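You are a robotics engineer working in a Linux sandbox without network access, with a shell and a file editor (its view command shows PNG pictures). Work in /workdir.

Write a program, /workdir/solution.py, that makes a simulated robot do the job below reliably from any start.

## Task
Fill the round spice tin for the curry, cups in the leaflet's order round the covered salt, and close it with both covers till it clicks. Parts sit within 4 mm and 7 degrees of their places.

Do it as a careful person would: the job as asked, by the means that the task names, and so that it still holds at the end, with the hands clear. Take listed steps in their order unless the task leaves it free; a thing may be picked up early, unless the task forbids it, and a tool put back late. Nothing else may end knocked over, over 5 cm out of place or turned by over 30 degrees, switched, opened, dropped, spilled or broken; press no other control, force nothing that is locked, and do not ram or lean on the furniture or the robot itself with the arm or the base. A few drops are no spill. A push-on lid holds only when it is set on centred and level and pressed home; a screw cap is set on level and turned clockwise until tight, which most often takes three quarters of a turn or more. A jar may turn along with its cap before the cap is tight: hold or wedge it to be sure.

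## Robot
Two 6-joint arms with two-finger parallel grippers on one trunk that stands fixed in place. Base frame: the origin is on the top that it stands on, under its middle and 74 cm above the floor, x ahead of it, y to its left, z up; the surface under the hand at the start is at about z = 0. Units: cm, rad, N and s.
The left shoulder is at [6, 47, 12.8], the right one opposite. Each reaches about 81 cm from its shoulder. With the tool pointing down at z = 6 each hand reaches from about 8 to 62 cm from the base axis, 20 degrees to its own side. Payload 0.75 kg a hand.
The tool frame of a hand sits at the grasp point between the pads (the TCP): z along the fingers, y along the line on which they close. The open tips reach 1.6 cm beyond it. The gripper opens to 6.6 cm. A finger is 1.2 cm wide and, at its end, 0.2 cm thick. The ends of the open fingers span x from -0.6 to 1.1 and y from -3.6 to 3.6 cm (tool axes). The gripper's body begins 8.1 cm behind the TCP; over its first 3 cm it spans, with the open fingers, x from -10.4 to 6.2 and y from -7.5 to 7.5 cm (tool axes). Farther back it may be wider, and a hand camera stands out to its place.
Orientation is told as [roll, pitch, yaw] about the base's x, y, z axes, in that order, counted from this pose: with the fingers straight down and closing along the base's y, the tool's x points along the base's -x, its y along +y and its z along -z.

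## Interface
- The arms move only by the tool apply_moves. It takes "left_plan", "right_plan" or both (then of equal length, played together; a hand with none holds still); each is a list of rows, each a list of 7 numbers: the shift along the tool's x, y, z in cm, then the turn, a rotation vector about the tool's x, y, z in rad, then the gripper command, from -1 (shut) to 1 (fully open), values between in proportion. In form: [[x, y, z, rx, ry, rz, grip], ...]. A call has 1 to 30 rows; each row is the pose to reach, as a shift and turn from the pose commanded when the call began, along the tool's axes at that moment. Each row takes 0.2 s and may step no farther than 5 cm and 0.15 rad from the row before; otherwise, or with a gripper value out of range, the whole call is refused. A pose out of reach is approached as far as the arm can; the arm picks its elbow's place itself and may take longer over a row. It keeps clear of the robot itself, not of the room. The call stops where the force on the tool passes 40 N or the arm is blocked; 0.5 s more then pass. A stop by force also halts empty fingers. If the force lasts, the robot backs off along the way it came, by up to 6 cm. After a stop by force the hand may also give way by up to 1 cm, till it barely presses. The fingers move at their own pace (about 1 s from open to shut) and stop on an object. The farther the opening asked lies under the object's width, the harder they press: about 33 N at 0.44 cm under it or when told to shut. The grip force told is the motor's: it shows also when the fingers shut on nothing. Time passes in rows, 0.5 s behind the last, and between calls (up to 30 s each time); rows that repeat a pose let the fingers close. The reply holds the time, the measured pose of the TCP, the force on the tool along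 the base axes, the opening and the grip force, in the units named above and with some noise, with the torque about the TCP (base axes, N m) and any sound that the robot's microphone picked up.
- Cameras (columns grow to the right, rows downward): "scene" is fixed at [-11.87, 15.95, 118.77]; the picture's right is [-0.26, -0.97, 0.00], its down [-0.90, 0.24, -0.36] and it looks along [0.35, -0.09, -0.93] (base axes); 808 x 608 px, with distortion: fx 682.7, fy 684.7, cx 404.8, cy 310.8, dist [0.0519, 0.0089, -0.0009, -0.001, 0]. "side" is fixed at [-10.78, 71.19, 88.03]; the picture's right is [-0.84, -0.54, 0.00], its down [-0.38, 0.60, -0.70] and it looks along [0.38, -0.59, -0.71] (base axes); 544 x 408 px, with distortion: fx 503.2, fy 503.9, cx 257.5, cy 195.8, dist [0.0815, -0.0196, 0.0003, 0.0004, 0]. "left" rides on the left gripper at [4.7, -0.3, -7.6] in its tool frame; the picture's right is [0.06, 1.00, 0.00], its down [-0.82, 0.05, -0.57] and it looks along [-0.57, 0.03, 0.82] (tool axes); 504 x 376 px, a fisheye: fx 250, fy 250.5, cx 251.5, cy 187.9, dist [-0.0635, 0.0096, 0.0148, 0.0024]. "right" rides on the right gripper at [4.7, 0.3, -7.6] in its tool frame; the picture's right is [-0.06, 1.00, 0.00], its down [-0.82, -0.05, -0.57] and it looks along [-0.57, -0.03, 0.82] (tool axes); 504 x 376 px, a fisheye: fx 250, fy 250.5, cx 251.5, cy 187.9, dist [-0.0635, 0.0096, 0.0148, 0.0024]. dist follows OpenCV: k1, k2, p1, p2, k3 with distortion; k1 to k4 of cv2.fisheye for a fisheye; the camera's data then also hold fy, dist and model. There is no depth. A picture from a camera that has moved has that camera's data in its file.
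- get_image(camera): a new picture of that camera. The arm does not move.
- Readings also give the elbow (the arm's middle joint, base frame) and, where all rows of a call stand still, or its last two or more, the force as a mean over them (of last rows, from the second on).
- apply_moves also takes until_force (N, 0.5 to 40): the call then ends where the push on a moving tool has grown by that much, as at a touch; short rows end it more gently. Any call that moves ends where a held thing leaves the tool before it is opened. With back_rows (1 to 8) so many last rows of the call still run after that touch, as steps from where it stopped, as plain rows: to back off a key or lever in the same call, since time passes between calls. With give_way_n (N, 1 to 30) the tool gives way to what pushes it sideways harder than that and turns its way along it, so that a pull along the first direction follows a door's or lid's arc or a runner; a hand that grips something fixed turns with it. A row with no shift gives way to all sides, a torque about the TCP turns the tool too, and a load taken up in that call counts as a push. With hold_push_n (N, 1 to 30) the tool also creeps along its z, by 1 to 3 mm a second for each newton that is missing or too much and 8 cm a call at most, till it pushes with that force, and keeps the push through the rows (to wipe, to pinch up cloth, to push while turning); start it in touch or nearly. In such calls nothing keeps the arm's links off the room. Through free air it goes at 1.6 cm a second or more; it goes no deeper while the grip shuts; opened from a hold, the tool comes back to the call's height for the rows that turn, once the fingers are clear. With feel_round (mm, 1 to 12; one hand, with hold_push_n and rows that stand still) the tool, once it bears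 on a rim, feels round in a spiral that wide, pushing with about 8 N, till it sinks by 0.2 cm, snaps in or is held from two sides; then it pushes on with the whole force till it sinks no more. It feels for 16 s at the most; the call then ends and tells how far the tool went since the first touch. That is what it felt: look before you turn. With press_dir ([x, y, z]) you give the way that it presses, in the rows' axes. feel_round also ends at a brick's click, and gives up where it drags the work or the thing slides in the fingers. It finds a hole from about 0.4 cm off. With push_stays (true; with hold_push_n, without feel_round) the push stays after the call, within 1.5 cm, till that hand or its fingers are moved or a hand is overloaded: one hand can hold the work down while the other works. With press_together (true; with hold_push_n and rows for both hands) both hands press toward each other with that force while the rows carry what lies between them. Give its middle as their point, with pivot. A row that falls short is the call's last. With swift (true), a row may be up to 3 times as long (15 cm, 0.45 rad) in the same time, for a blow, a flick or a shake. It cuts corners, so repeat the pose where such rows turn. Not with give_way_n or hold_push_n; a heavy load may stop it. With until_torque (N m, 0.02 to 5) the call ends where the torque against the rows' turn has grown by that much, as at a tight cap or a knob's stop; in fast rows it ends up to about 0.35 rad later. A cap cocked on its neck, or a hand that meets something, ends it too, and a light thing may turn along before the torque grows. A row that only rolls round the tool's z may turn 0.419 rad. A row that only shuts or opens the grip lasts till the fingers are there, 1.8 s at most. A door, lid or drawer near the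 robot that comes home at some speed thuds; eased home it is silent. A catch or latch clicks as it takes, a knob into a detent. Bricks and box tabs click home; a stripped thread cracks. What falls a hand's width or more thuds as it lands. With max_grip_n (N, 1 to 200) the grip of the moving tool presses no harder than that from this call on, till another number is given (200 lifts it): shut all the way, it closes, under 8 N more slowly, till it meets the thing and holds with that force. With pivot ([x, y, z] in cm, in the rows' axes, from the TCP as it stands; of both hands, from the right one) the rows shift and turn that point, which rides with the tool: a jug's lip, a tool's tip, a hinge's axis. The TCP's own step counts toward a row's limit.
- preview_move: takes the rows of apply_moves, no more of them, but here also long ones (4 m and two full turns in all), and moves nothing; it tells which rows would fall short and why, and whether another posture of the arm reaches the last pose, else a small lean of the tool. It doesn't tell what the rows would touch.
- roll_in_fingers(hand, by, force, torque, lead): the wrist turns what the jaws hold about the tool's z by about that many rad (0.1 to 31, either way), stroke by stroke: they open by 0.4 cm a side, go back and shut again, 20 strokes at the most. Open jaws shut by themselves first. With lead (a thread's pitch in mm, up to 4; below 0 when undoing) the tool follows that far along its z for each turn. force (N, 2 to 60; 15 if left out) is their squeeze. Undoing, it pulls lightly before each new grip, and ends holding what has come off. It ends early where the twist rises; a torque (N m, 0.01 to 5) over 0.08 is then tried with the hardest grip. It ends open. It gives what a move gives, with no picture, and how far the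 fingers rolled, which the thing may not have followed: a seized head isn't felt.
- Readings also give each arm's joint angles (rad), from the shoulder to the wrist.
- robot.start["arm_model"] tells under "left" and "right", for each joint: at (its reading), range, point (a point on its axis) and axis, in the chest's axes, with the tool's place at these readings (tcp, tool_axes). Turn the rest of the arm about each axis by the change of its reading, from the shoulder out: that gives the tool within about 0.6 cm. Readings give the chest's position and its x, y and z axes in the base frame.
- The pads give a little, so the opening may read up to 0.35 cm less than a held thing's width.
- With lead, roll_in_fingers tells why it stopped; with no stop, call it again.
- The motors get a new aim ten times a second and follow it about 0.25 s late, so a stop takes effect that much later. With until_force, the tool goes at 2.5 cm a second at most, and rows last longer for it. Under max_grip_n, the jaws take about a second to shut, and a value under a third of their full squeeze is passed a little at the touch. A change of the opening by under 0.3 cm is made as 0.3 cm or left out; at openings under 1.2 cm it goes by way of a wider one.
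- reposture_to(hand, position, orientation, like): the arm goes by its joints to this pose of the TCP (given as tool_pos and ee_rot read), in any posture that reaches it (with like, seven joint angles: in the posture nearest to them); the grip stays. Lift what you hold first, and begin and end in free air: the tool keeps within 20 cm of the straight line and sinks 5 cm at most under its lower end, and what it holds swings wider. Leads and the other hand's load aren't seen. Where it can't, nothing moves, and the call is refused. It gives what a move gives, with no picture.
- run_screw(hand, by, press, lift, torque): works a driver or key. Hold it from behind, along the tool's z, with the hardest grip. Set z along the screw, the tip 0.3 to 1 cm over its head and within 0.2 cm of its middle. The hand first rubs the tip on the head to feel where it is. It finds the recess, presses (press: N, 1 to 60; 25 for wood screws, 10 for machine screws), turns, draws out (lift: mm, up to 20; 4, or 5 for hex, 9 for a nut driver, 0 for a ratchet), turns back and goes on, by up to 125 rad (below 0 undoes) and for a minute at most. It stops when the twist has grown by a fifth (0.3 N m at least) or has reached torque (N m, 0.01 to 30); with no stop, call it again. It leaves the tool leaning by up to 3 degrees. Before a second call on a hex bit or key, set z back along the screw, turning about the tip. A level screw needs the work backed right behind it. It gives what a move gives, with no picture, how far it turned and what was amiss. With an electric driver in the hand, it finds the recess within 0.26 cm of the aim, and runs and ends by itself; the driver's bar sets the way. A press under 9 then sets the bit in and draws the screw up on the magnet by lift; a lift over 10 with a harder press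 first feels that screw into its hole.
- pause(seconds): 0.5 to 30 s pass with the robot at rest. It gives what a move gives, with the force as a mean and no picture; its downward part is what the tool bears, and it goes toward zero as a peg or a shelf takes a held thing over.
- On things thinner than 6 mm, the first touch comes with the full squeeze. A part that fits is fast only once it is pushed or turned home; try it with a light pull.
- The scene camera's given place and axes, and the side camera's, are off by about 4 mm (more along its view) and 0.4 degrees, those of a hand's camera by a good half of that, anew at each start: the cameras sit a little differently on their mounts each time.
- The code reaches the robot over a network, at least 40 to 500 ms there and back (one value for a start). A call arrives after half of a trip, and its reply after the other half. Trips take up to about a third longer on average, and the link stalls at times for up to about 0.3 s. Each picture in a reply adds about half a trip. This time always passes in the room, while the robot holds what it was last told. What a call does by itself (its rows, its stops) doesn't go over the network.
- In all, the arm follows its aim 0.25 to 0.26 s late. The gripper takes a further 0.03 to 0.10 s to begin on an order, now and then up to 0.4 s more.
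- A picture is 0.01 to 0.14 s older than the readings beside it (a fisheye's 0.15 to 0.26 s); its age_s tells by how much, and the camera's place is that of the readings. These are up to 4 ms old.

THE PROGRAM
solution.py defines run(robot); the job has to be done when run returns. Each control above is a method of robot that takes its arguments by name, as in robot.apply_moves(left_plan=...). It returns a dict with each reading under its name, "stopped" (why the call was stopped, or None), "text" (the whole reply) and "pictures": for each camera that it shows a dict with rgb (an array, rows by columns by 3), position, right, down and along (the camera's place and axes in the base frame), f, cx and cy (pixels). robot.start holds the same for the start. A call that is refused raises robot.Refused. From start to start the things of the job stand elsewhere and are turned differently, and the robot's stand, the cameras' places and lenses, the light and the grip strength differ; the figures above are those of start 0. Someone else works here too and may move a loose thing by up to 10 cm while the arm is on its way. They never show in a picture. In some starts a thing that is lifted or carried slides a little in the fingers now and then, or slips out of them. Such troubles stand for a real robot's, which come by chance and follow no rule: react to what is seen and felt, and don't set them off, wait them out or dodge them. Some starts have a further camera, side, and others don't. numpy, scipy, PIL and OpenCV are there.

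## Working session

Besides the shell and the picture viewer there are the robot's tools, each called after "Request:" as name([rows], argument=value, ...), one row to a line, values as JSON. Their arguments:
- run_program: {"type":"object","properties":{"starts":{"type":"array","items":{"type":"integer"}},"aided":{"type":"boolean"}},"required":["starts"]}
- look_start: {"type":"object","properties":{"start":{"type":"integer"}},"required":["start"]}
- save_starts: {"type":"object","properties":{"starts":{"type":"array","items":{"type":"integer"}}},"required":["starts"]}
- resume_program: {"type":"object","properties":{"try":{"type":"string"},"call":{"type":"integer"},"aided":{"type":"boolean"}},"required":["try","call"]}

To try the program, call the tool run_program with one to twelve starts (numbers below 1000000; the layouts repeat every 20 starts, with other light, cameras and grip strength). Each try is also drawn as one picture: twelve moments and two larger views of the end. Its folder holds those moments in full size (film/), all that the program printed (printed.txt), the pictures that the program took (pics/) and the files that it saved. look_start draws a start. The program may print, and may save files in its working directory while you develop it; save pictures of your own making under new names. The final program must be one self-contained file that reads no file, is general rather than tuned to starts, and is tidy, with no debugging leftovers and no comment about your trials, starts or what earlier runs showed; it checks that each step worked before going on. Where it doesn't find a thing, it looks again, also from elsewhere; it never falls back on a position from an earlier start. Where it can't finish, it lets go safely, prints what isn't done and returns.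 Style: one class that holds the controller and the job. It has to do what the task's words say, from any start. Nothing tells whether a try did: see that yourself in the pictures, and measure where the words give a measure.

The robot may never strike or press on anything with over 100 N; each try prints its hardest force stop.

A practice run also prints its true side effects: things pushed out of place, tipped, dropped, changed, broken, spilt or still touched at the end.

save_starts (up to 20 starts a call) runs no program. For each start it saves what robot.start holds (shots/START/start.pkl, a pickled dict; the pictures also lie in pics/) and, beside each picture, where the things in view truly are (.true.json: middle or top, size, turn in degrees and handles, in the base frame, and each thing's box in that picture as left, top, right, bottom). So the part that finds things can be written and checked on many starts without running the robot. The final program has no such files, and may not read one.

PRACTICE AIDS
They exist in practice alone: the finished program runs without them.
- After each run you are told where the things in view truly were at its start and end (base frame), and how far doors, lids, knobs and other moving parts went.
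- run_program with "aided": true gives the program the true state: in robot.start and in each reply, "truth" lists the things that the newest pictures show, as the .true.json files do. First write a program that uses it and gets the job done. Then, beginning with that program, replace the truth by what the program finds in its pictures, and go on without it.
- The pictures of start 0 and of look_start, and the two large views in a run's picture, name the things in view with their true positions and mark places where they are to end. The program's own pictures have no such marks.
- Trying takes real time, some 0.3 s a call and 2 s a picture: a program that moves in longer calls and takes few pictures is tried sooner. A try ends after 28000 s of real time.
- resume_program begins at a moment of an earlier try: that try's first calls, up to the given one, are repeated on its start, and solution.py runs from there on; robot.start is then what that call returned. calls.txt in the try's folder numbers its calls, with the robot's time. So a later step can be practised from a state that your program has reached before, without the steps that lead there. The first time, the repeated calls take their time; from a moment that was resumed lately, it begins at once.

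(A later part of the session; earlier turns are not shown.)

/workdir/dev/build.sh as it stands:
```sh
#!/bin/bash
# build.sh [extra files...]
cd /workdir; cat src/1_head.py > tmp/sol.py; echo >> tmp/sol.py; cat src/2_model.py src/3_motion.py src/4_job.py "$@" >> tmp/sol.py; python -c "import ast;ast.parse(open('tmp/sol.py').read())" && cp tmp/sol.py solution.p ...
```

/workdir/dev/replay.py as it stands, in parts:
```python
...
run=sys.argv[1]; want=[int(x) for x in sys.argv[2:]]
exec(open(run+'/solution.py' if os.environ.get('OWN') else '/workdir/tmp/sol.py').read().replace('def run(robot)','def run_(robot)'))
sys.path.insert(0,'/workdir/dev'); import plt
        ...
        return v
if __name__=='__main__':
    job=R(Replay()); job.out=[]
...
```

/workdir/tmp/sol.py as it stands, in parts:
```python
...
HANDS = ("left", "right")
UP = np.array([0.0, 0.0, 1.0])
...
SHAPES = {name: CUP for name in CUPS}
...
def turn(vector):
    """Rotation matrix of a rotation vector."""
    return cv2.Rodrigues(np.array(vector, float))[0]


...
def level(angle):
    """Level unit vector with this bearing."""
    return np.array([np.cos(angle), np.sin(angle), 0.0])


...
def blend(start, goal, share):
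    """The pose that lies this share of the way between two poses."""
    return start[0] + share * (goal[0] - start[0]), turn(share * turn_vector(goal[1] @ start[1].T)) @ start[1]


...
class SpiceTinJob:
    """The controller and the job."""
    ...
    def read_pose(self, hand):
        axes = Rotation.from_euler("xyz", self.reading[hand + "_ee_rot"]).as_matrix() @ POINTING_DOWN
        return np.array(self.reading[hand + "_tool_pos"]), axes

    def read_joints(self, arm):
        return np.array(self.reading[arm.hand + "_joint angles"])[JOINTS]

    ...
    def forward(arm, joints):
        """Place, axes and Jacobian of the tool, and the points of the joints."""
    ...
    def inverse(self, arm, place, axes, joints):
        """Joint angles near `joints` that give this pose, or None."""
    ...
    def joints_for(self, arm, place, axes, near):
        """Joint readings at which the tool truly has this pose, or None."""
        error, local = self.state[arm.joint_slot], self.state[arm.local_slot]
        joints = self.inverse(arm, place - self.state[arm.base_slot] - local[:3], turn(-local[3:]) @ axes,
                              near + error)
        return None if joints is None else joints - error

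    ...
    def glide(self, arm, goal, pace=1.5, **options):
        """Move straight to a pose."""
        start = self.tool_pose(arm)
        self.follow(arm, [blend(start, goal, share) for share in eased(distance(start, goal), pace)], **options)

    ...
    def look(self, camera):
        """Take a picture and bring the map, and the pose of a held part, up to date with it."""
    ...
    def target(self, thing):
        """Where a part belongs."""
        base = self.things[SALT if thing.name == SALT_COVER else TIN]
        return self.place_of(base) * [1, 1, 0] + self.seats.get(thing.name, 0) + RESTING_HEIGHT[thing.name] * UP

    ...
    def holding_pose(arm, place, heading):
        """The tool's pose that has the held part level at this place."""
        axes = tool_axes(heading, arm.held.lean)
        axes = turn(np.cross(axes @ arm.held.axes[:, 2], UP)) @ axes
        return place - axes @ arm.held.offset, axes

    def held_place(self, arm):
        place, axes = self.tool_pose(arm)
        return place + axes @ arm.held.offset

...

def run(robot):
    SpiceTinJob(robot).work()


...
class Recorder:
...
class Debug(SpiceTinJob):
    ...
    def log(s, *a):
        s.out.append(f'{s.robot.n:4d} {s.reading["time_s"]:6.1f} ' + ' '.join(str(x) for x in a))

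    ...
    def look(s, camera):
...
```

View /workdir/runs/008_start8/film.png

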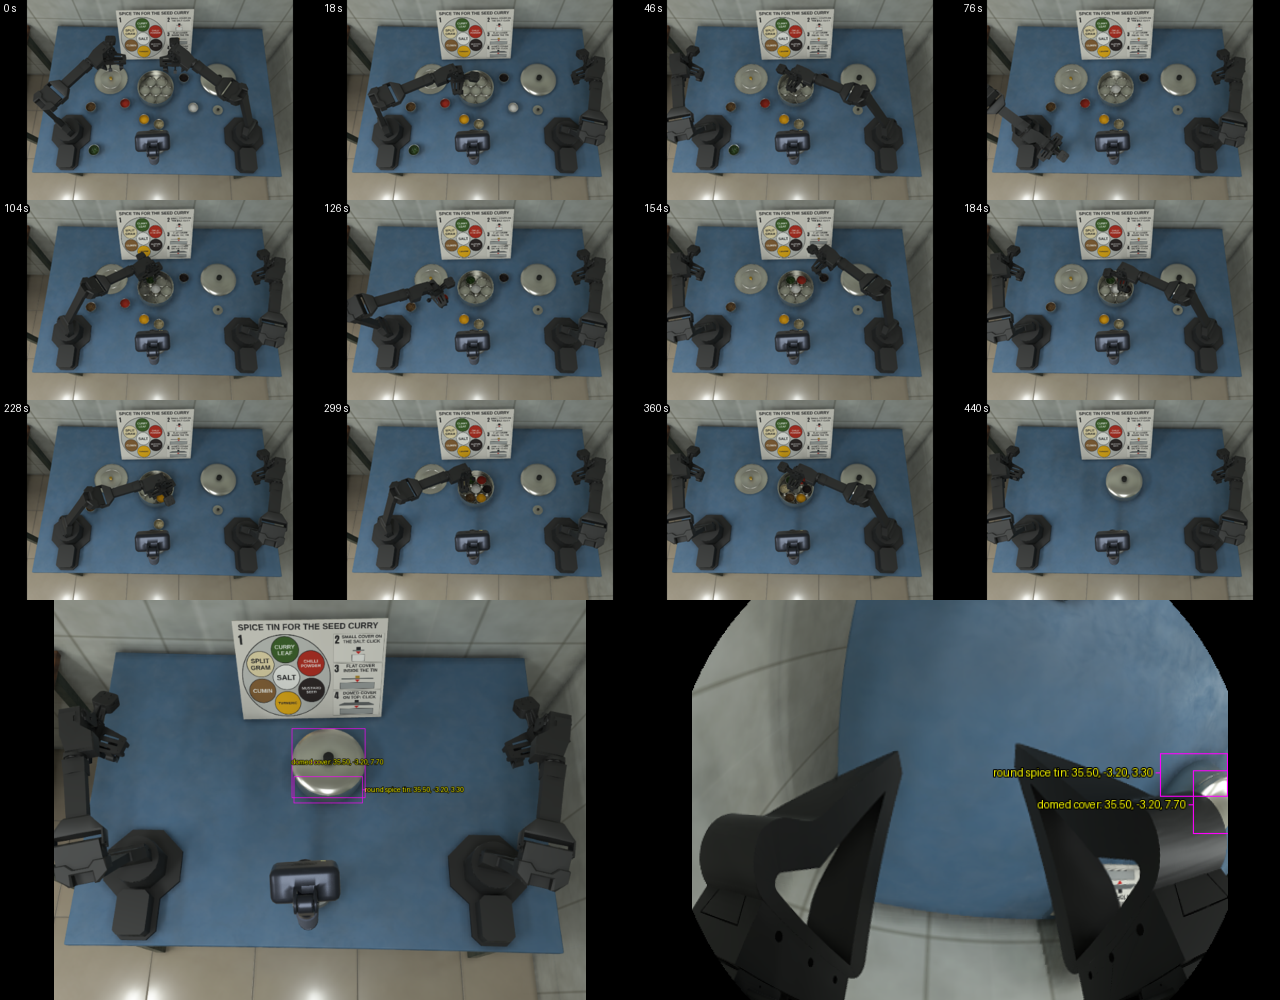

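```bash
cd /workdir; cut -c1-250 runs/008_start2/log.txt | awk '($1>=80 && $1<=104) || $1>=205' | head -170
```

```text
  80  147.7   move r 18 by [-16.68  39.73 -10.13] err [ 0.08 -0.25 -0.08] [-0.8 -1.2  0.1] F [-1. -6. -1.] op 6.59 b [-1 -7 -3 12 -3 -5]
  81  147.7  look right 5  inn [-0.05 -0.09  0.01]
  82  150.8   move r 7 by [-0.03  0.34 -6.23] err [0.13 0.17 0.19] [ 0.2 -0.5  0.1] F [-0.  1.  3.] op 6.59 b [ -3  -6   3  21  -5 -11]
  83  150.8  look right 2  inn [0.05 0.02 0.01]
  84  152.7   fine r 1 by [-0.18 -0.19  0.  ] err [ 0.06 -0.1  -0.33] [-0.3  0.1  0.1] F [1. 3. 2.] op 6.59 b [  0 -13  -1  20   0  -7]
  85  154.7   move r 4 by [-0.06  0.1  -1.97] err [-0.12  0.1   0.32] [0.4 0.1 0. ] F [0. 1. 3.] op 6.59 b [-2 -5  2 16 -4 -6]
  86  154.7  look right 1  inn [ 0.01 -0.02 -0.02]
  87  157.1    TEXT {'max_grip_n': 20} [] None
  87  157.1   fingers 0 -> 5.51 17.7 shift [ 0.05 -0.04 -0.1 ]
  88  161.2    TEXT {} ['stopped in row 10 (right hand): the held thing left the tool; the commanded pose is now the measured one'] stopped in row 10 (right hand): the held thing left the tool; the commanded pose is now the measured one
  88  161.2 TROUBLE the right arm was stopped: stopped in row 10 (right hand): the held thing left the tool; the commanded pose is now the measured one
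  89  161.2  look left 2  inn [-0.02  0.01 -0.09]
  90  163.3   fingers 1.21 -> 1.2 0.2 shift [ 0.   -0.01 -0.01]
  91  163.3  look right 4  inn [-0.01  0.01  0.  ]
  92  163.3  look scene 10  
  92  163.3 PICK mustard seed [ 11.59 -12.74   0.  ] right cost 0.3 lean -5 shift 0.00 head 81 
  93  166.5   move r 3 by [-0.71 -0.43  0.1 ] err [ 0.05 -0.01 -0.3 ] [-0.5 -0.  -0.1] F [2. 7. 0.] op 6.59 b [ 1 -9  0  2 -1 -3]
  94  166.5  look right 6  inn [-0.02 -0.02  0.01]
  95  169.6   move r 7 by [-0.06  0.03 -6.  ] err [-0.03  0.02  0.37] [ 0.4 -0.1  0.3] F [0. 1. 3.] op 6.59 b [-1  1  1  3 -4  1]
  96  169.6  look right 2  inn [ 0.03 -0.    0.01]
  97  172.3   move r 5 by [-0.01 -0.02 -2.48] err [ 0.01  0.03 -0.08] [ 0.1 -0.1 -0.1] F [0. 1. 3.] op 6.59 b [-1  0  0  3  1 -2]
  98  172.3  look right 1  inn [-0.01 -0.02  0.01]
  99  174.8    TEXT {'max_grip_n': 20} [] None
  99  174.8   fingers 0 -> 5.49 17.7 shift [-0.03 -0.06 -0.07]
 100  178.0   move r 10 by [0.  0.  8.4] err [ 0.01 -0.14 -0.44] [-0.6  0.  -0.1] F [ 0.  0. -5.] op 5.49 b [-1 -8 -7  4  5 -3]
 101  178.0  look right 4  inn [-0.02  0.01 -0.02] HELD 0.95 off [ 0.09 -0.05  3.66] at [ 11.52 -12.89   7.97] tilt [0.  0.5] true [11.2, -12.7] [7.9, 11.4] 1
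 101  178.0 PUT mustard seed [ 30.24 -11.04   0.4 ] head 51
 102  181.7   move r 10 by [19.27  2.43  0.43] err [-0.1   0.06  0.16] [0.2 0.4 0.2] F [-5. -8. -2.] op 5.49 b [ 0 -7 -3 -4 -1  3]
 103  181.7  look right 5  inn [ 0.06  0.08 -0.01] HELD 0.93 off [ 0.09 -0.05  3.65] at [ 30.51 -10.21   8.55] tilt [ 0.5 -0.2] true [30.2, -10.1] [8.5, 12.0] 1
 104  184.4   move r 5 by [ 0.03 -0.14 -3.55] err [-0.01  0.08  0.1 ] [0.4 0.1 0.1] F [1. 1. 2.] op 5.49 b [ 1 -5 -3 -9  2  7]
 205  362.1   fine r 1 by [0.1  0.12 0.  ] err [-0.1  -0.12 -0.29] [-0.2  0.2  0.1] F [-4. -7. -1.] op 1.25 b [ -2  -9 -10  -3   0   0]
 206  363.5   fine r 1 by [0.1  0.12 0.  ] err [-0.02  0.02 -0.04] [ 0. -0.  0.] F [-5. -8. -1.] op 1.25 b [ -2  -9 -11  -3   3  -1]
 207  365.5   move r 4 by [ 0.02 -0.02 -1.  ] err [0.15 0.19 0.71] [ 0.8 -0.3 -0.1] F [-2. -2.  6.] op 1.25 b [ -2  -9 -11  -3   3  -1]
 208  367.7   move r 5 by [-0.15 -0.19 -1.16] err [0.19 0.24 1.15] [ 0.9 -0.3 -0.1] F [-1. -2. 11.] op 1.25 b [ -2  -9 -11  -3   3  -1]
 209  367.7  look right 6  inn [-0.02  0.    0.01] HELD 0.75 off [ 0.27 -0.1   2.78] at [33.48 -5.01  3.96] tilt [-0.3 -0.9] true [33.3, -4.6] [3.7, 5.8] 2
 210  369.9   press [0.29 0.43 0.53] F [-1.16, -1.34, 13.8] cmd [-0.14 -0.32 -1.74]
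 211  371.5   press [0.32 0.4  0.1 ] F [0.75, 0.47, 14.95] cmd [-0.24 -0.39 -1.81]
 212  373.1   press [ 0.32  0.34 -0.12] F [0.93, -0.58, 22.24] cmd [-0.34 -0.4  -2.09]
 213  374.7   press [ 0.33  0.37 -0.14] F [0.03, -1.67, 25.98] cmd [-0.44 -0.42 -2.58]
 214  376.3   press [ 0.36  0.4  -0.16] F [-0.5, -3.22, 31.24] cmd [-0.55 -0.46 -3.06]
 215  376.3  look right 6  inn [-0.02 -0.04  0.01] HELD 0.70 SLID off [ 0.54 -0.03  3.04] at [33.42 -5.13  2.89] tilt [-0.4 -1.1] true [33.3, -4.6] [2.7, 6.5] 15
 216  378.3   press [ 0.14  0.16 -0.36] F [-4.85, -7.57, 2.81] cmd [ 0.14  0.06 -0.27]
 216  378.3   move r 1 by [0. 0. 0.] err [ 0.   -0.02  0.05] [-0.  0. -0.] F [-5. -8.  3.] op 1.25 b [ -2  -9 -11  -3   3  -1]
 217  380.5   fingers 2.9 -> 2.87 0.0 shift [ 0.15 -0.1   0.07]
 218  382.9   move r 6 by [0. 0. 4.] err [ 0.08  0.11 -0.21] [-0.1  0.1 -0.1] F [-0.  0. -4.] op 2.87 b [ -2 -18  -3  -3   1  -2]
 219  382.9  look right 10  inn [ 0.    0.01 -0.05]
 219  382.9 DONE salt cover off [-0.06  0.02  0.  ]
 220  382.9  look scene 7  
 220  382.9 PICK flat cover [46.44 33.16  0.  ] left cost 0.4 lean 15 shift 0.00 head -19 
 221  389.2   move r 19 by [ -4.33 -47.05  12.2 ] err [-0.12 -0.25  0.02] [ 0.7 -0.5 -0.1] F [ 6. -1.  2.] op 2.87 b [ 21 -12  -7 -17   5  19]
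 222  392.6   move l 11 by [ 17.14 -18.48 -11.29] err [-0.12 -0.27  0.03] [-0.1  0.2 -0.5] F [-5.  2. -0.] op 3.34 b [  4 -12  -2 -22   2  20]
 223  392.6  look left 1  inn [ 0.03  0.06 -0.33]
 224  395.7   move l 7 by [ 0.08  0.21 -6.3 ] err [ 0.05 -0.07  0.08] [ 0.2 -0.   0.2] F [ 1. -0.  3.] op 3.34 b [  0 -13   3 -16  -3  10]
 225  395.7  look left 1  inn [ 0.01 -0.04 -0.04]
 226  398.2   move l 4 by [-0.07  0.11 -1.84] err [-0.05 -0.2   0.  ] [-0.1  0.1 -0.2] F [ 1. -1.  3.] op 3.34 b [ -4 -14   5 -18  -6  11]
 227  399.6   fine l 1 by [0.05 0.2  0.  ] err [-0.03 -0.04 -0.08] [ 0.  -0.   0.1] F [ 1. -1.  3.] op 3.34 b [ -5 -15   3 -17  -3   8]
 228  399.6  look left 1  inn [-0.02 -0.01  0.01]
 229  402.0    TEXT {'max_grip_n': 20} [] None
 229  402.0   fingers 0 -> 1.69 19.2 shift [ 0.04  0.   -0.05]
 230  405.1   move l 9 by [0.  0.  8.4] err [ 0.01  0.24 -0.3 ] [0.1 0.3 0. ] F [-0. -1. -5.] op 1.69 b [  1 -19  -1 -19   1  15]
 231  405.1  look left 0  inn [-0.    0.02  0.08] HELD 1.00 off [ 0.54 -0.06  2.38] at [46.41 33.37  8.16] tilt [ 0.2 -0.3] true [45.9, 33.9] [8.1, 9.9] 0
 231  405.1 PUT flat cover [33.26 -5.34  5.75] head -62
 232  410.5   move l 19 by [-13.07 -38.68   0.24] err [0.15 0.14 0.13] [ 0.4 -0.6  0.7] F [-5. 10. -3.] op 1.69 b [ -1 -17   0  -3  -3   1]
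 233  410.5  look left 0  inn [-0.    0.03  0.16] HELD 1.00 off [ 0.53 -0.06  2.4 ] at [33.45 -5.16  8.67] tilt [-0.7 -0.4] true [33.2, -4.8] [8.5, 10.5] 1
 234  412.8   move l 3 by [-0.15 -0.17 -1.37] err [-0.   -0.02 -0.1 ] [ 0.  -0.3 -0.1] F [ 1. -2.  1.] op 1.69 b [ -3 -17  -5   2   3   0]
 235  412.8  look left 1  inn [ 0.01 -0.01  0.05] HELD 0.98 off [ 0.53 -0.06  2.4 ] at [33.29 -5.38  7.25] tilt [-0.4  0.1] true [33.0, -5.0] [7.1, 9.0] 0
 236  415.7   move l 6 by [-0.01  0.04 -1.55] err [-0.02 -0.03  0.18] [-0.   0.2  0. ] F [ 1. -2.  1.] op 1.69 b [ -3 -17  -5   2   3   0]
 237  415.7  look left 2  inn [-0.07 -0.01 -0.  ] HELD 0.98 off [ 0.54 -0.06  2.41] at [33.16 -5.38  5.86] tilt [0.3 0. ] true [33.0, -5.0] [5.7, 7.6] 1
 238  417.8   fingers 3.35 -> 3.38 0.1 shift [ 0.01 -0.03 -0.07]
 239  419.8   move l 4 by [0.   0.   1.94] err [-0.08 -0.06 -0.05] [-0.   0.3 -0.1] F [-0.  0. -4.] op 3.38 b [ -3 -20  -1  -3   0   3]
 240  419.8  look left 2  inn [ 0.01 -0.   -0.02]
 240  419.8 DONE flat cover off [-0.11 -0.05  0.  ]
 241  419.8  look scene 2  
 241  419.8 PICK domed cover [ 39.35 -43.34   0.  ] right cost 0.0 lean 0 shift 0.00 head 6 
 242  426.5   move l 22 by [-3.61 57.11 11.87] err [0.02 0.03 0.12] [-0.7 -1.1  0.2] F [5. 1. 2.] op 3.38 b [ 12 -10  -5 -19  10  14]
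 243  429.3   move r 8 by [10.55  8.72 -9.21] err [-0.18  0.51  0.17] [-0.  -0.1  0.6] F [-6. -1. -1.] op 4.46 b [  5  -5  -9 -16   2  14]
 244  429.3  look right 1  inn [-0.    0.11  0.21]
 245  432.4   move r 7 by [ 0.19 -0.63 -6.47] err [0.11 0.2  0.09] [0.  0.  0.2] F [1. 1. 3.] op 4.46 b [  0  -8  -2 -17  -3  12]
 246  432.4  look right 1  inn [-0.03  0.    0.01]
 247  434.3   fine r 1 by [-0.08 -0.2   0.  ] err [-0.01 -0.02 -0.08] [ 0.   0.2 -0.2] F [1. 1. 3.] op 4.46 b [  2 -11  -1 -19  -4  10]
 248  436.4   move r 5 by [ 0.01  0.02 -2.32] err [ 0.1  -0.01  0.05] [ 0.   0.1 -0.1] F [1. 0. 3.] op 4.46 b [  3 -13   4 -20  -8  10]
 249  436.4  look right 1  inn [ 0.   -0.02  0.  ]
 250  439.1    TEXT {'max_grip_n': 20} [] None
 250  439.1   fingers 0 -> 2.87 18.5 shift [-0.08  0.02 -0.15]
 251  441.9    TEXT {} ['stopped in row 8 (right hand): the held thing left the tool; the commanded pose is now the measured one'] stopped in row 8 (right hand): the held thing left the tool; the commanded pose is now the measured one
 251  441.9 TROUBLE the right arm was stopped: stopped in row 8 (right hand): the held thing left the tool; the commanded pose is now the measured one
 252  441.9  look left 0  inn [0.04 0.02 0.02]
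 253  443.9   fingers 0.6 -> 0.61 0.1 shift [ 0.   -0.04  0.  ]
 254  443.9  look right 0  inn [ 0.01 -0.01 -0.04]
 255  443.9  look scene 2  
 256  447.8   move r 8 by [-10.06  -8.47  11.55] err [-0.1   0.04 -0.17] [-0.1  0.1  0. ] F [ 1.  0. -4.] op 0.61 b [-2  3 -8  1  4 -1]
 257  447.8  look scene 3  
 258  447.8  look side 3  
 259  447.8  look left 0  inn [0. 0. 0.]
 260  447.8  look right 2  inn [-0.02  0.08 -0.13]
 260  447.8 PICK domed cover [ 38.95 -43.43   0.  ] right cost 0.0 lean 0 shift 0.00 head 6 
 261  452.5   move r 7 by [ 9.88  8.32 -8.8 ] err [-0.03 -0.   -0.04] [0.  0.5 0. ] F [-6. -1. -1.] op 4.5 b [-1 -2 -4  0 -4  0]
 262  452.5  look right 1  inn [ 0.02 -0.04  0.14]
 263  455.5   move r 7 by [ 0.01  0.04 -6.2 ] err [ 0.17 -0.05  0.18] [-0.2 -0.5 -0.1] F [ 1. -0.  3.] op 4.5 b [-2  1  0  5 -2 -5]
 264  455.5  look right 1  inn [ 0.   -0.02 -0.01]
 265  457.5   fine r 1 by [-0.17  0.07  0.  ] err [ 0.04 -0.05 -0.14] [-0.   0.2  0.1] F [ 1. -0.  3.] op 4.5 b [ 0 -5  2  5 -3 -3]
 266  459.7   move r 5 by [-0.04  0.05 -2.33] err [0.07 0.06 0.14] [ 0.2 -0.2 -0.2] F [1. 0. 3.] op 4.5 b [ 1 -2  4  1 -4 -4]
 267  459.7  look right 1  inn [-0.01 -0.   -0.  ]
 268  462.1    TEXT {'max_grip_n': 20} [] None
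 268  462.1   fingers 0 -> 2.87 18.9 shift [-0.03 -0.02 -0.04]
 269  465.2   move r 9 by [0.  0.  8.4] err [-0.14 -0.03 -0.54] [-0.1  0.8  0.2] F [ 0.  0. -6.] op 2.87 b [  1 -13  -3   2  -1   0]
 270  465.2  look right 0  inn [ 0.01 -0.   -0.04] HELD 0.98 off [ 0.33 -0.07  4.63] at [ 38.8  -43.45   7.8 ] tilt [0.5 0. ] true [38.7, -43.2] [7.7, 12.3] 1
 270  465.2 PUT domed cover [33.33 -5.29  5.8 ] head 57
 271  470.5   move r 18 by [-5.71 38.37  0.6 ] err [ 0.03 -0.01 -0.4 ] [-0.7 -0.4 -0.2] F [-6. -9. -4.] op 2.87 b [ -3 -20  -5  14   1  -9]
 272  470.5  look right 0  inn [ 0.01 -0.01 -0.06] HELD 0.97 off [ 0.31 -0.06  4.64] at [33.4  -5.34  7.93] tilt [-0.3  0.5] true [33.1, -5.1] [7.8, 12.5] 1
 273  472.8   move r 3 by [-0.04  0.02 -0.63] err [-0.02  0.04  0.12] [-0.1 -0.1  0.3] F [1. 2. 1.] op 2.87 b [ -5 -21   1  16  -3  -6]
 274  472.8  look right 0  inn [ 0. -0. -0.] HELD 0.97 off [ 0.3  -0.05  4.65] at [33.33 -5.24  7.41] tilt [-0.1 -0.1] true [33.0, -5.1] [7.3, 11.9] 1
 275  475.7   move r 6 by [ 0.01 -0.05 -1.66] err [ 0.02 -0.04  0.05] [ 0.5 -0.1 -0. ] F [1. 1. 1.] op 2.87 b [ -5 -21   1  16  -3  -6]
 276  475.7  look right 0  inn [ 0. -0. -0.] HELD 0.95 off [ 0.29 -0.05  4.65] at [33.37 -5.28  5.79] tilt [-0.1 -0.6] true [33.0, -5.1] [5.9, 10.2] 0
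 277  477.7   press [ 0.06  0.08 -0.2 ] F [1.59, 2.61, 10.46] cmd [-0.06 -0.03 -0.36]
 278  479.3   press [ 0.11  0.15 -0.21] F [2.09, 4.35, 16.95] cmd [-0.11 -0.12 -0.85]
 279  480.9   press [ 0.15  0.21 -0.29] F [2.03, 4.43, 19.17] cmd [-0.16 -0.22 -1.28]
 280  482.5   press [ 0.19  0.24 -0.61] F [1.15, 3.05, 17.96] cmd [-0.24 -0.32 -1.46]
 281  484.1   press [ 0.19  0.24 -0.78] F [3.24, 5.24, 19.97] cmd [-0.31 -0.42 -1.79]
 282  485.7    TEXT {} ['heard: snap'] None
 282  485.7   press [ 0.17  0.23 -1.  ] F [2.46, 5.66, 24.62] cmd [-0.35 -0.49 -2.07]
 283  485.7  look right 0  inn [ 0. -0. -0.] HELD 0.85 SLID off [ 0.45 -0.2   4.41] at [33.53 -5.28  5.03] tilt [-2.2 -0.5] true [33.1, -5.1] [5.6, 9.9] 0
 284  487.6   press [ 0.22  0.01 -0.75] F [-1.62, 0.26, 6.06] cmd [-0.02 -0.02 -0.01]
 284  487.6   move r 1 by [0. 0. 0.] err [ 0.01 -0.01  0.02] [ 0.2 -0.1  0. ] F [-2.  0.  6.] op 2.87 b [ -5 -21   1  16  -3  -6]
 285  490.1   fingers 4.5 -> 4.46 0.1 shift [-0.12  0.09  0.03]
 286  490.1  look right 1  inn [-0.05 -0.02  0.35]
 286  490.1 DONE domed cover off [0.49 0.14 0.  ]
 287  495.6   move r 19 by [ -3.84 -46.88  12.14] err [-0.02  0.28  0.36] [ 0.7 -1.7 -0.1] F [ 6. -1.  2.] op 4.46 b [-2  0 -4 -1  7 -3]
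```

View /workdir/runs/008_start2/film.png

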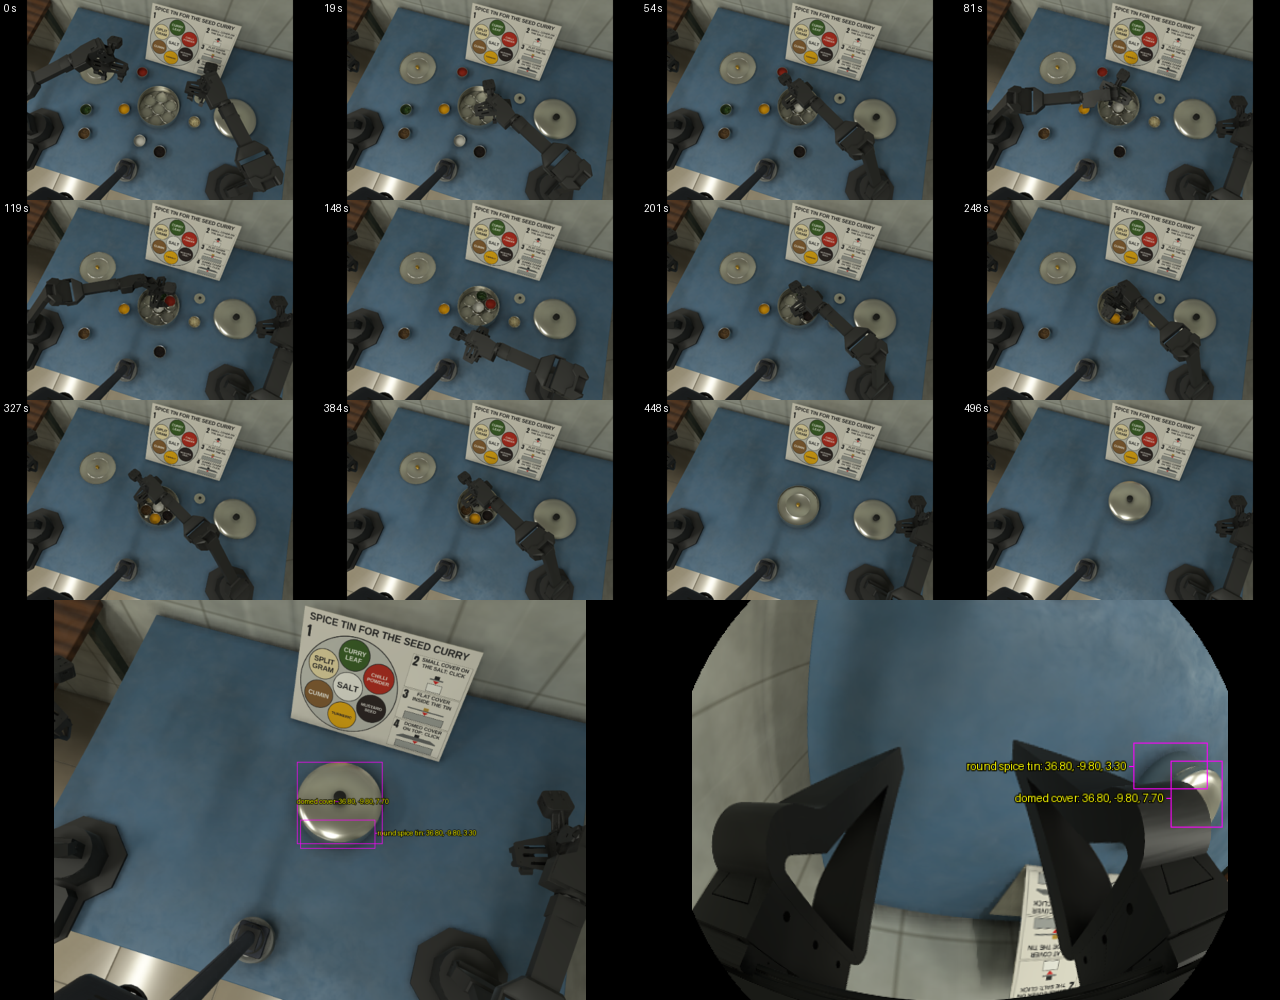

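```bash
cd /workdir
ls runs/008_start8; sed -n 195,204p runs/008_start8/calls.txt | cut -c1-200; python dev/replay.py runs/008_start8 200 202 209 220; python - <<'E'
import pickle
s,c=pickle.load(open('/workdir/runs/008_start8/rec.pkl','rb'))
print(c[201][2]['truth'])
print(c[200][2].keys())
E
```

```text
calls.txt
film
film.png
log.txt
pics
printed.txt
rec.pkl
snaps.pkl
solution.py
195 323.0 s get_image
196 325.5 s apply_moves
197 328.6 s apply_moves
198 328.7 s get_image
199 333.3 s apply_moves
200 333.4 s get_image
201 335.6 s apply_moves
202 335.8 s get_image
203 337.2 s apply_moves
204 338.4 s apply_moves
 200  333.3  look right 7  inn [0.01 0.05 0.01] HELD 0.90 off [ 0.34 -0.07  2.43] at [31.63  1.57  7.79] tilt [0.1 0.9] true [31.5, 1.6] [7.7, 9.7] 1
 202  335.6  look right 6  inn [-0.    0.01  0.02] HELD 0.91 off [ 0.32 -0.07  2.44] at [31.8   1.61  4.61] tilt [ 0. -0.] true [31.6, 1.6] [4.6, 6.5] 0
 209  345.2  look right 6  inn [-0.02  0.   -0.01] HELD 0.99 off [ 0.29 -0.06  2.44] at [31.8   1.81  3.75] tilt [-0.5 -1. ] true [31.6, 1.8] [3.6, 5.8] 2
 220  359.5  look right 10  inn [ 0.12 -0.09 -0.04]
[{'name': 'round spice tin', 'centre': [31.7, 1.5, 3.3], 'size': [20.4, 20.4, 6.6], 'yaw': -180.0, 'tilt': 0, 'foot_top_z': [0.0, 6.6]}, {'name': 'salt cup', 'centre': [31.6, 1.4, 2.1], 'size': [5.6, 5.6, 3.4], 'yaw': -104.0, 'tilt': 0, 'foot_top_z': [0.4, 3.8]}, {'name': 'turmeric cup', 'centre': [26.1, -1.7, 2.1], 'size': [5.6, 5.6, 3.4], 'yaw': 109.0, 'tilt': 0, 'foot_top_z': [0.4, 3.8]}, {'name': 'mustard seed cup', 'centre': [31.7, -5.0, 2.1], 'size': [5.6, 5.6, 3.4], 'yaw': -24.0, 'tilt': 0, 'foot_top_z': [0.4, 3.8]}, {'name': 'chilli powder cup', 'centre': [37.2, -1.7, 2.1], 'size': [5.6, 5.6, 3.4], 'yaw': -100.0, 'tilt': 0, 'foot_top_z': [0.4, 3.8]}, {'name':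 'curry leaf cup', 'centre': [37.1, 4.6, 2.1], 'size': [5.6, 5.6, 3.4], 'yaw': 6.0, 'tilt': 0, 'foot_top_z': [0.4, 3.8]}, {'name': 'split gram cup', 'centre': [31.6, 7.9, 2.1], 'size': [5.6, 5.6, 3.4], 'yaw': -7.0, 'tilt': 0, 'foot_top_z': [0.4, 3.8]}, {'name': 'cumin cup', 'centre': [26.2, 4.6, 2.1], 'size': [5.6, 5.6, 3.4], 'yaw': -110.0, 'tilt': 0, 'foot_top_z': [0.4, 3.8]}, {'name': 'flat inner cover', 'centre': [39.1, 28.3, 0.9], 'size': [19.6, 19.6, 1.7], 'yaw': -82.0, 'tilt': 0, 'foot_top_z': [0.0, 1.7]}, {'name': 'salt cover', 'centre': [31.6, 1.6, 5.5], 'size': [5.6, 5.6, 1.9], 'yaw': 141.0, 'tilt': 0, 'foot_top_z': [4.6, 6.5]}, {'name': 'domed cover', 'centre': [39.5, -35.2, 2.1], 'size': [21.2, 21.2, 4.2], 'yaw': -86.0, 'tilt': 0, 'foot_top_z': [0.0, 4.3]}, {'name': 'leaflet', 'centre': [62.3, 2.1, 13.3], 'size': [42.0, 19.3, 26.5], 'yaw': -88.0, 'tilt': 0, 'foot_top_z': [0.0, 26.5]}]
dict_keys(['stopped', 'text', 'time_s', 'left_tool_pos', 'left_ee_rot', 'left_contact_force', 'left_mean force', 'left_ft_torque', 'left_opening', 'left_grasp_force', 'left_joint angles', 'left_elbow', 'right_tool_pos', 'right_ee_rot', 'right_contact_force', 'right_mean force', 'right_ft_torque', 'right_opening', 'right_grasp_force', 'right_joint angles', 'right_elbow', "right joints allow a turn about the tool's z of", 'chest position', 'chest axes', 'truth', 'pictures'])
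```

View /workdir/tmp/a.png

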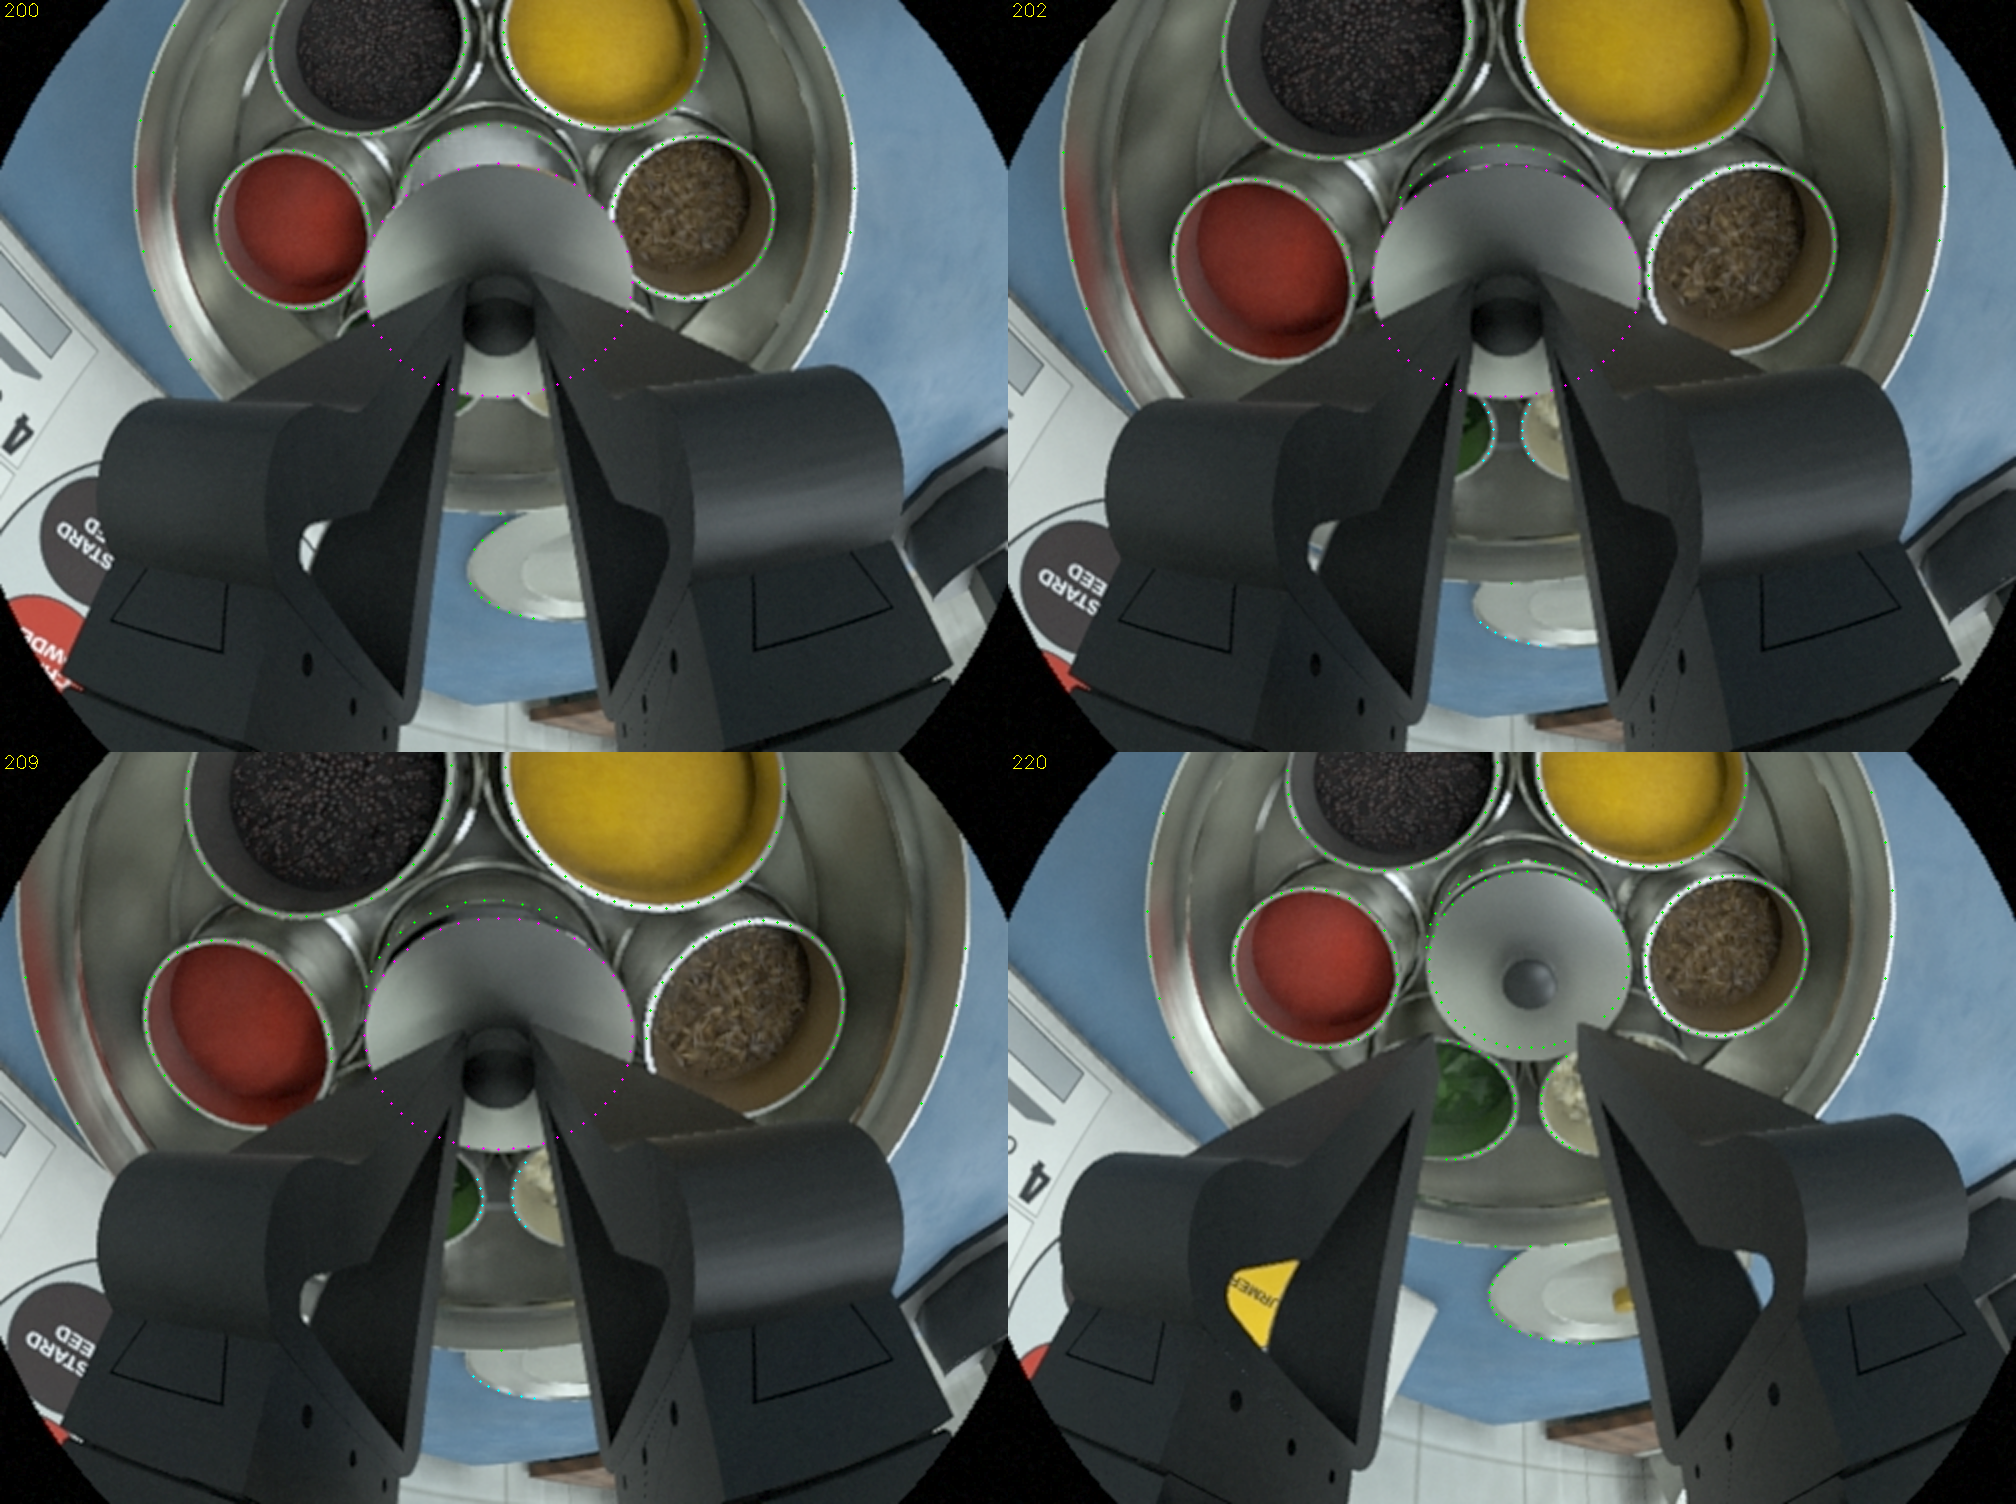

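```bash
cd /workdir; cat > dev/stiff.py <<'E'
import sys,pickle
exec(open('/workdir/tmp/sol.py').read().replace('def run(robot)','def run_(robot)'))
def load(run):
    start,calls=pickle.load(open(run+'/rec.pkl','rb'))
    job=SpiceTinJob(Record(start=start))
    out={h:[] for h in HANDS}
    for n,(name,kw,r) in enumerate(calls):
        if name!='apply_moves': continue
        job.reading=r
        for h in HANDS:
            if h+'_plan' not in kw: continue
            a=job.arms[h]; row=np.array(kw[h+'_plan'][-1]); p,R=a.command
            a.command=(p+R@row[:3],R@turn(row[3:6]))
            if r['stopped']: a.command=job.read_pose(h); continue
            q=job.inverse(a,*job.read_pose(h),job.read_joints(a)); qc=job.inverse(a,*a.command,q)
            J=job.forward(a,q)[2].copy(); J[:3]/=100
            F=np.r_[r.get(h+'_mean force',r[h+'_contact_force']),r[h+'_ft_torque']]
            out[h].append(dict(n=n+1,q=q,qc=qc,tau=J.T@F,F=F,qr=job.read_joints(a),p=job.read_pose(h)[0],J=J))
    return out
if __name__=='__main__':
  for run in sys.argv[1:]:
    for h,d in load(run).items():
        E=np.array([x['q']-x['qc'] for x in d]); T=np.array([x['tau'] for x in d]); Q=np.array([x['q'] for x in d]);P=np.array([x['p'] for x in d])
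        print(run,h,len(d))
        for j in range(6):
            A=np.c_[T[:,j],np.ones(len(d)),np.sin(Q[:,1]),np.cos(Q[:,1]),np.sin(Q[:,1]+Q[:,2]),np.cos(Q[:,1]+Q[:,2])]
            c=np.linalg.lstsq(A,E[:,j],rcond=None)[0]; c2=np.linalg.lstsq(A[:,:2],E[:,j],rcond=None)[0]
            print(j,'1/K %.4f'%c[0],'res %.4f'%np.std(E[:,j]-A@c),'simple %.4f %.4f res %.4f'%(c2[0],c2[1],np.std(E[:,j]-A[:,:2]@c2)),'sd E %.4f'%E[:,j].std(),'tau range',T[:,j].min().round(2),T[:,j].max().round(2))
E
python dev/stiff.py runs/008_start8 runs/008_start2
```

```text
runs/008_start8 left 100
0 1/K 0.0081 res 0.0043 simple 0.0063 0.0002 res 0.0046 sd E 0.0047 tau range -0.35 0.27
1 1/K 0.0058 res 0.0139 simple 0.0064 0.0045 res 0.0148 sd E 0.0169 tau range -3.75 1.93
2 1/K 0.0044 res 0.0059 simple 0.0041 -0.0002 res 0.0065 sd E 0.0095 tau range -3.02 3.4
3 1/K 0.0313 res 0.0073 simple 0.0357 -0.0064 res 0.0079 sd E 0.0084 tau range -0.17 0.21
4 1/K -0.0021 res 0.0049 simple -0.0016 0.0022 res 0.0058 sd E 0.0060 tau range -2.27 2.16
5 1/K 0.0019 res 0.0060 simple -0.0318 0.0026 res 0.0068 sd E 0.0069 tau range -0.06 0.05
runs/008_start8 right 75
0 1/K 0.0065 res 0.0035 simple 0.0051 -0.0018 res 0.0057 sd E 0.0060 tau range -1.76 1.77
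1 1/K 0.0033 res 0.0131 simple 0.0032 0.0011 res 0.0146 sd E 0.0201 tau range -17.12 2.39
2 1/K 0.0031 res 0.0060 simple 0.0033 -0.0013 res 0.0069 sd E 0.0120 tau range -9.68 3.59
3 1/K 0.0141 res 0.0054 simple 0.0195 0.0005 res 0.0081 sd E 0.0084 tau range -0.61 0.61
4 1/K -0.0005 res 0.0059 simple -0.0003 0.0034 res 0.0068 sd E 0.0068 tau range -2.69 2.49
5 1/K 0.0160 res 0.0054 simple -0.0032 -0.0037 res 0.0076 sd E 0.0076 tau range -0.09 0.07
runs/008_start2 left 58
0 1/K 0.0032 res 0.0023 simple 0.0033 0.0007 res 0.0037 sd E 0.0038 tau range -1.19 0.84
1 1/K 0.0047 res 0.0142 simple 0.0071 0.0076 res 0.0165 sd E 0.0195 tau range -5.34 2.43
2 1/K 0.0032 res 0.0034 simple 0.0030 -0.0031 res 0.0051 sd E 0.0071 tau range -3.26 3.26
3 1/K 0.0024 res 0.0072 simple 0.0067 0.0022 res 0.0090 sd E 0.0090 tau range -0.25 0.36
4 1/K -0.0010 res 0.0038 simple -0.0003 0.0032 res 0.0057 sd E 0.0057 tau range -3.01 2.46
5 1/K -0.0287 res 0.0054 simple -0.0431 -0.0019 res 0.0070 sd E 0.0071 tau range -0.05 0.09
runs/008_start2 right 116
0 1/K 0.0070 res 0.0029 simple 0.0065 -0.0005 res 0.0034 sd E 0.0037 tau range -0.6 0.81
1 1/K 0.0032 res 0.0120 simple 0.0034 0.0023 res 0.0130 sd E 0.0168 tau range -15.31 2.7
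2 1/K 0.0026 res 0.0041 simple 0.0028 -0.0015 res 0.0055 sd E 0.0086 tau range -8.57 3.57
3 1/K 0.0013 res 0.0089 simple 0.0054 0.0005 res 0.0097 sd E 0.0097 tau range -0.27 0.6
4 1/K 0.0006 res 0.0048 simple 0.0009 0.0034 res 0.0062 sd E 0.0062 tau range -2.19 2.55
5 1/K 0.0409 res 0.0056 simple 0.0334 -0.0006 res 0.0061 sd E 0.0062 tau range -0.06 0.07
```

```bash
cd /workdir; cat > dev/resume.py <<'E'
"""resume.py RUNDIR LOOKCALL experiment.py : builds solution.py for resume_program at call LOOKCALL-1 (experiment defines experiment(job))"""
import sys,pickle,base64,zlib,subprocess
run,n,exp=sys.argv[1],int(sys.argv[2]),sys.argv[3]
subprocess.run(['/workdir/dev/build.sh','dev/debug.py'])
snap=pickle.load(open(run+'/snaps.pkl','rb'))[n]
blob=base64.b64encode(zlib.compress(pickle.dumps(snap))).decode()
src=open('/workdir/tmp/sol.py').read()+open(exp).read()+f'''

def run(robot):
    import base64, zlib
    rec = Recorder(robot); rec.n = {n-1}
    job = Debug.__new__(Debug); job.__dict__.update(pickle.loads(zlib.decompress(base64.b64decode("{blob}"))))
    job.robot, job.reading, job.out = rec, robot.start, []
    for t in job.things.values(): t.shape = SHAPES[t.name]
    try: experiment(job)
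    except Exception: job.log(traceback.format_exc()); print(traceback.format_exc()[-500:])
    finally:
        open('log.txt', 'w').write('\\n'.join(job.out) + '\\n'); pickle.dump((robot.start, rec.calls), open('rec.pkl', 'wb')); pickle.dump(job.snaps, open('snaps.pkl', 'wb'))
'''
open('/workdir/solution.py','w').write(src); print('resume at call',n-1)
E
cat > dev/x_salt.py <<'E'

COMPLIANCE = np.array([0.006, 0.0033, 0.003, 0.012, 0.012, 0.02]) / 100
def bear(job, arm, pose, force, rows=3):
    joints = job.joints_for(arm, *pose, job.read_joints(arm))
    push = COMPLIANCE * (job.forward(arm, joints)[2][2] * -force)
    aim = job.forward(arm, joints + arm.bias + arm.play + push)[:2]
    job.aim(arm, [blend(arm.command, aim, (k + 1) / rows) for k in range(rows)] + [aim] * 2)

def truth(job):
    T = {x['name']: x for x in job.robot.last['truth']}
    c, s = T['salt cover'], T['salt cup']
    return 'TRUE rel %s z %s tilt %s cup %s' % (np.array(c['centre'][:2]) - s['centre'][:2], c['foot_top_z'], c['tilt'], s['centre'][:2])

def experiment(job):
    arm = job.arms['right']; thing = arm.held.thing; head = np.radians(62)
    job.look('right')
    for off in ([0, 0], [0.1, 0], [0, 0.1], [-0.1, 0], [0, -0.1], [0.2, 0], [0, 0.2], [-0.2, 0], [0, -0.2], [0.3, 0], [0, -0.3]):
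        shift = off[0] * level(head) + off[1] * level(head + np.pi / 2)
        def pose(h): return job.holding_pose(arm, job.target(thing) * [1, 1, 0] + h * UP + shift, head)
        job.glide(arm, pose(6.6))
        for h in (5.6, 4.9, 4.4, 4.05):
            job.glide(arm, pose(h))
            if h in (5.6, 4.05): job.look('right')
        e0 = job.held_place(arm) - job.target(thing)
        t0 = truth(job)
        job.glide(arm, pose(3.6), pace=0.5, free=False)
        e1 = job.held_place(arm) - job.target(thing)
        bear(job, arm, pose(3.5), 3)
        job.look('right')
        e2 = job.held_place(arm) - job.target(thing)
        job.log('RESULT', shift, 'before', e0, t0, '| touch', e1, '| bear', e2, truth(job), job.reading['right_mean force'])
        if 'heard' in job.reading['text']: break
E
python dev/resume.py runs/008_start8 200 dev/x_salt.py
```

```text
resume at call 199
```

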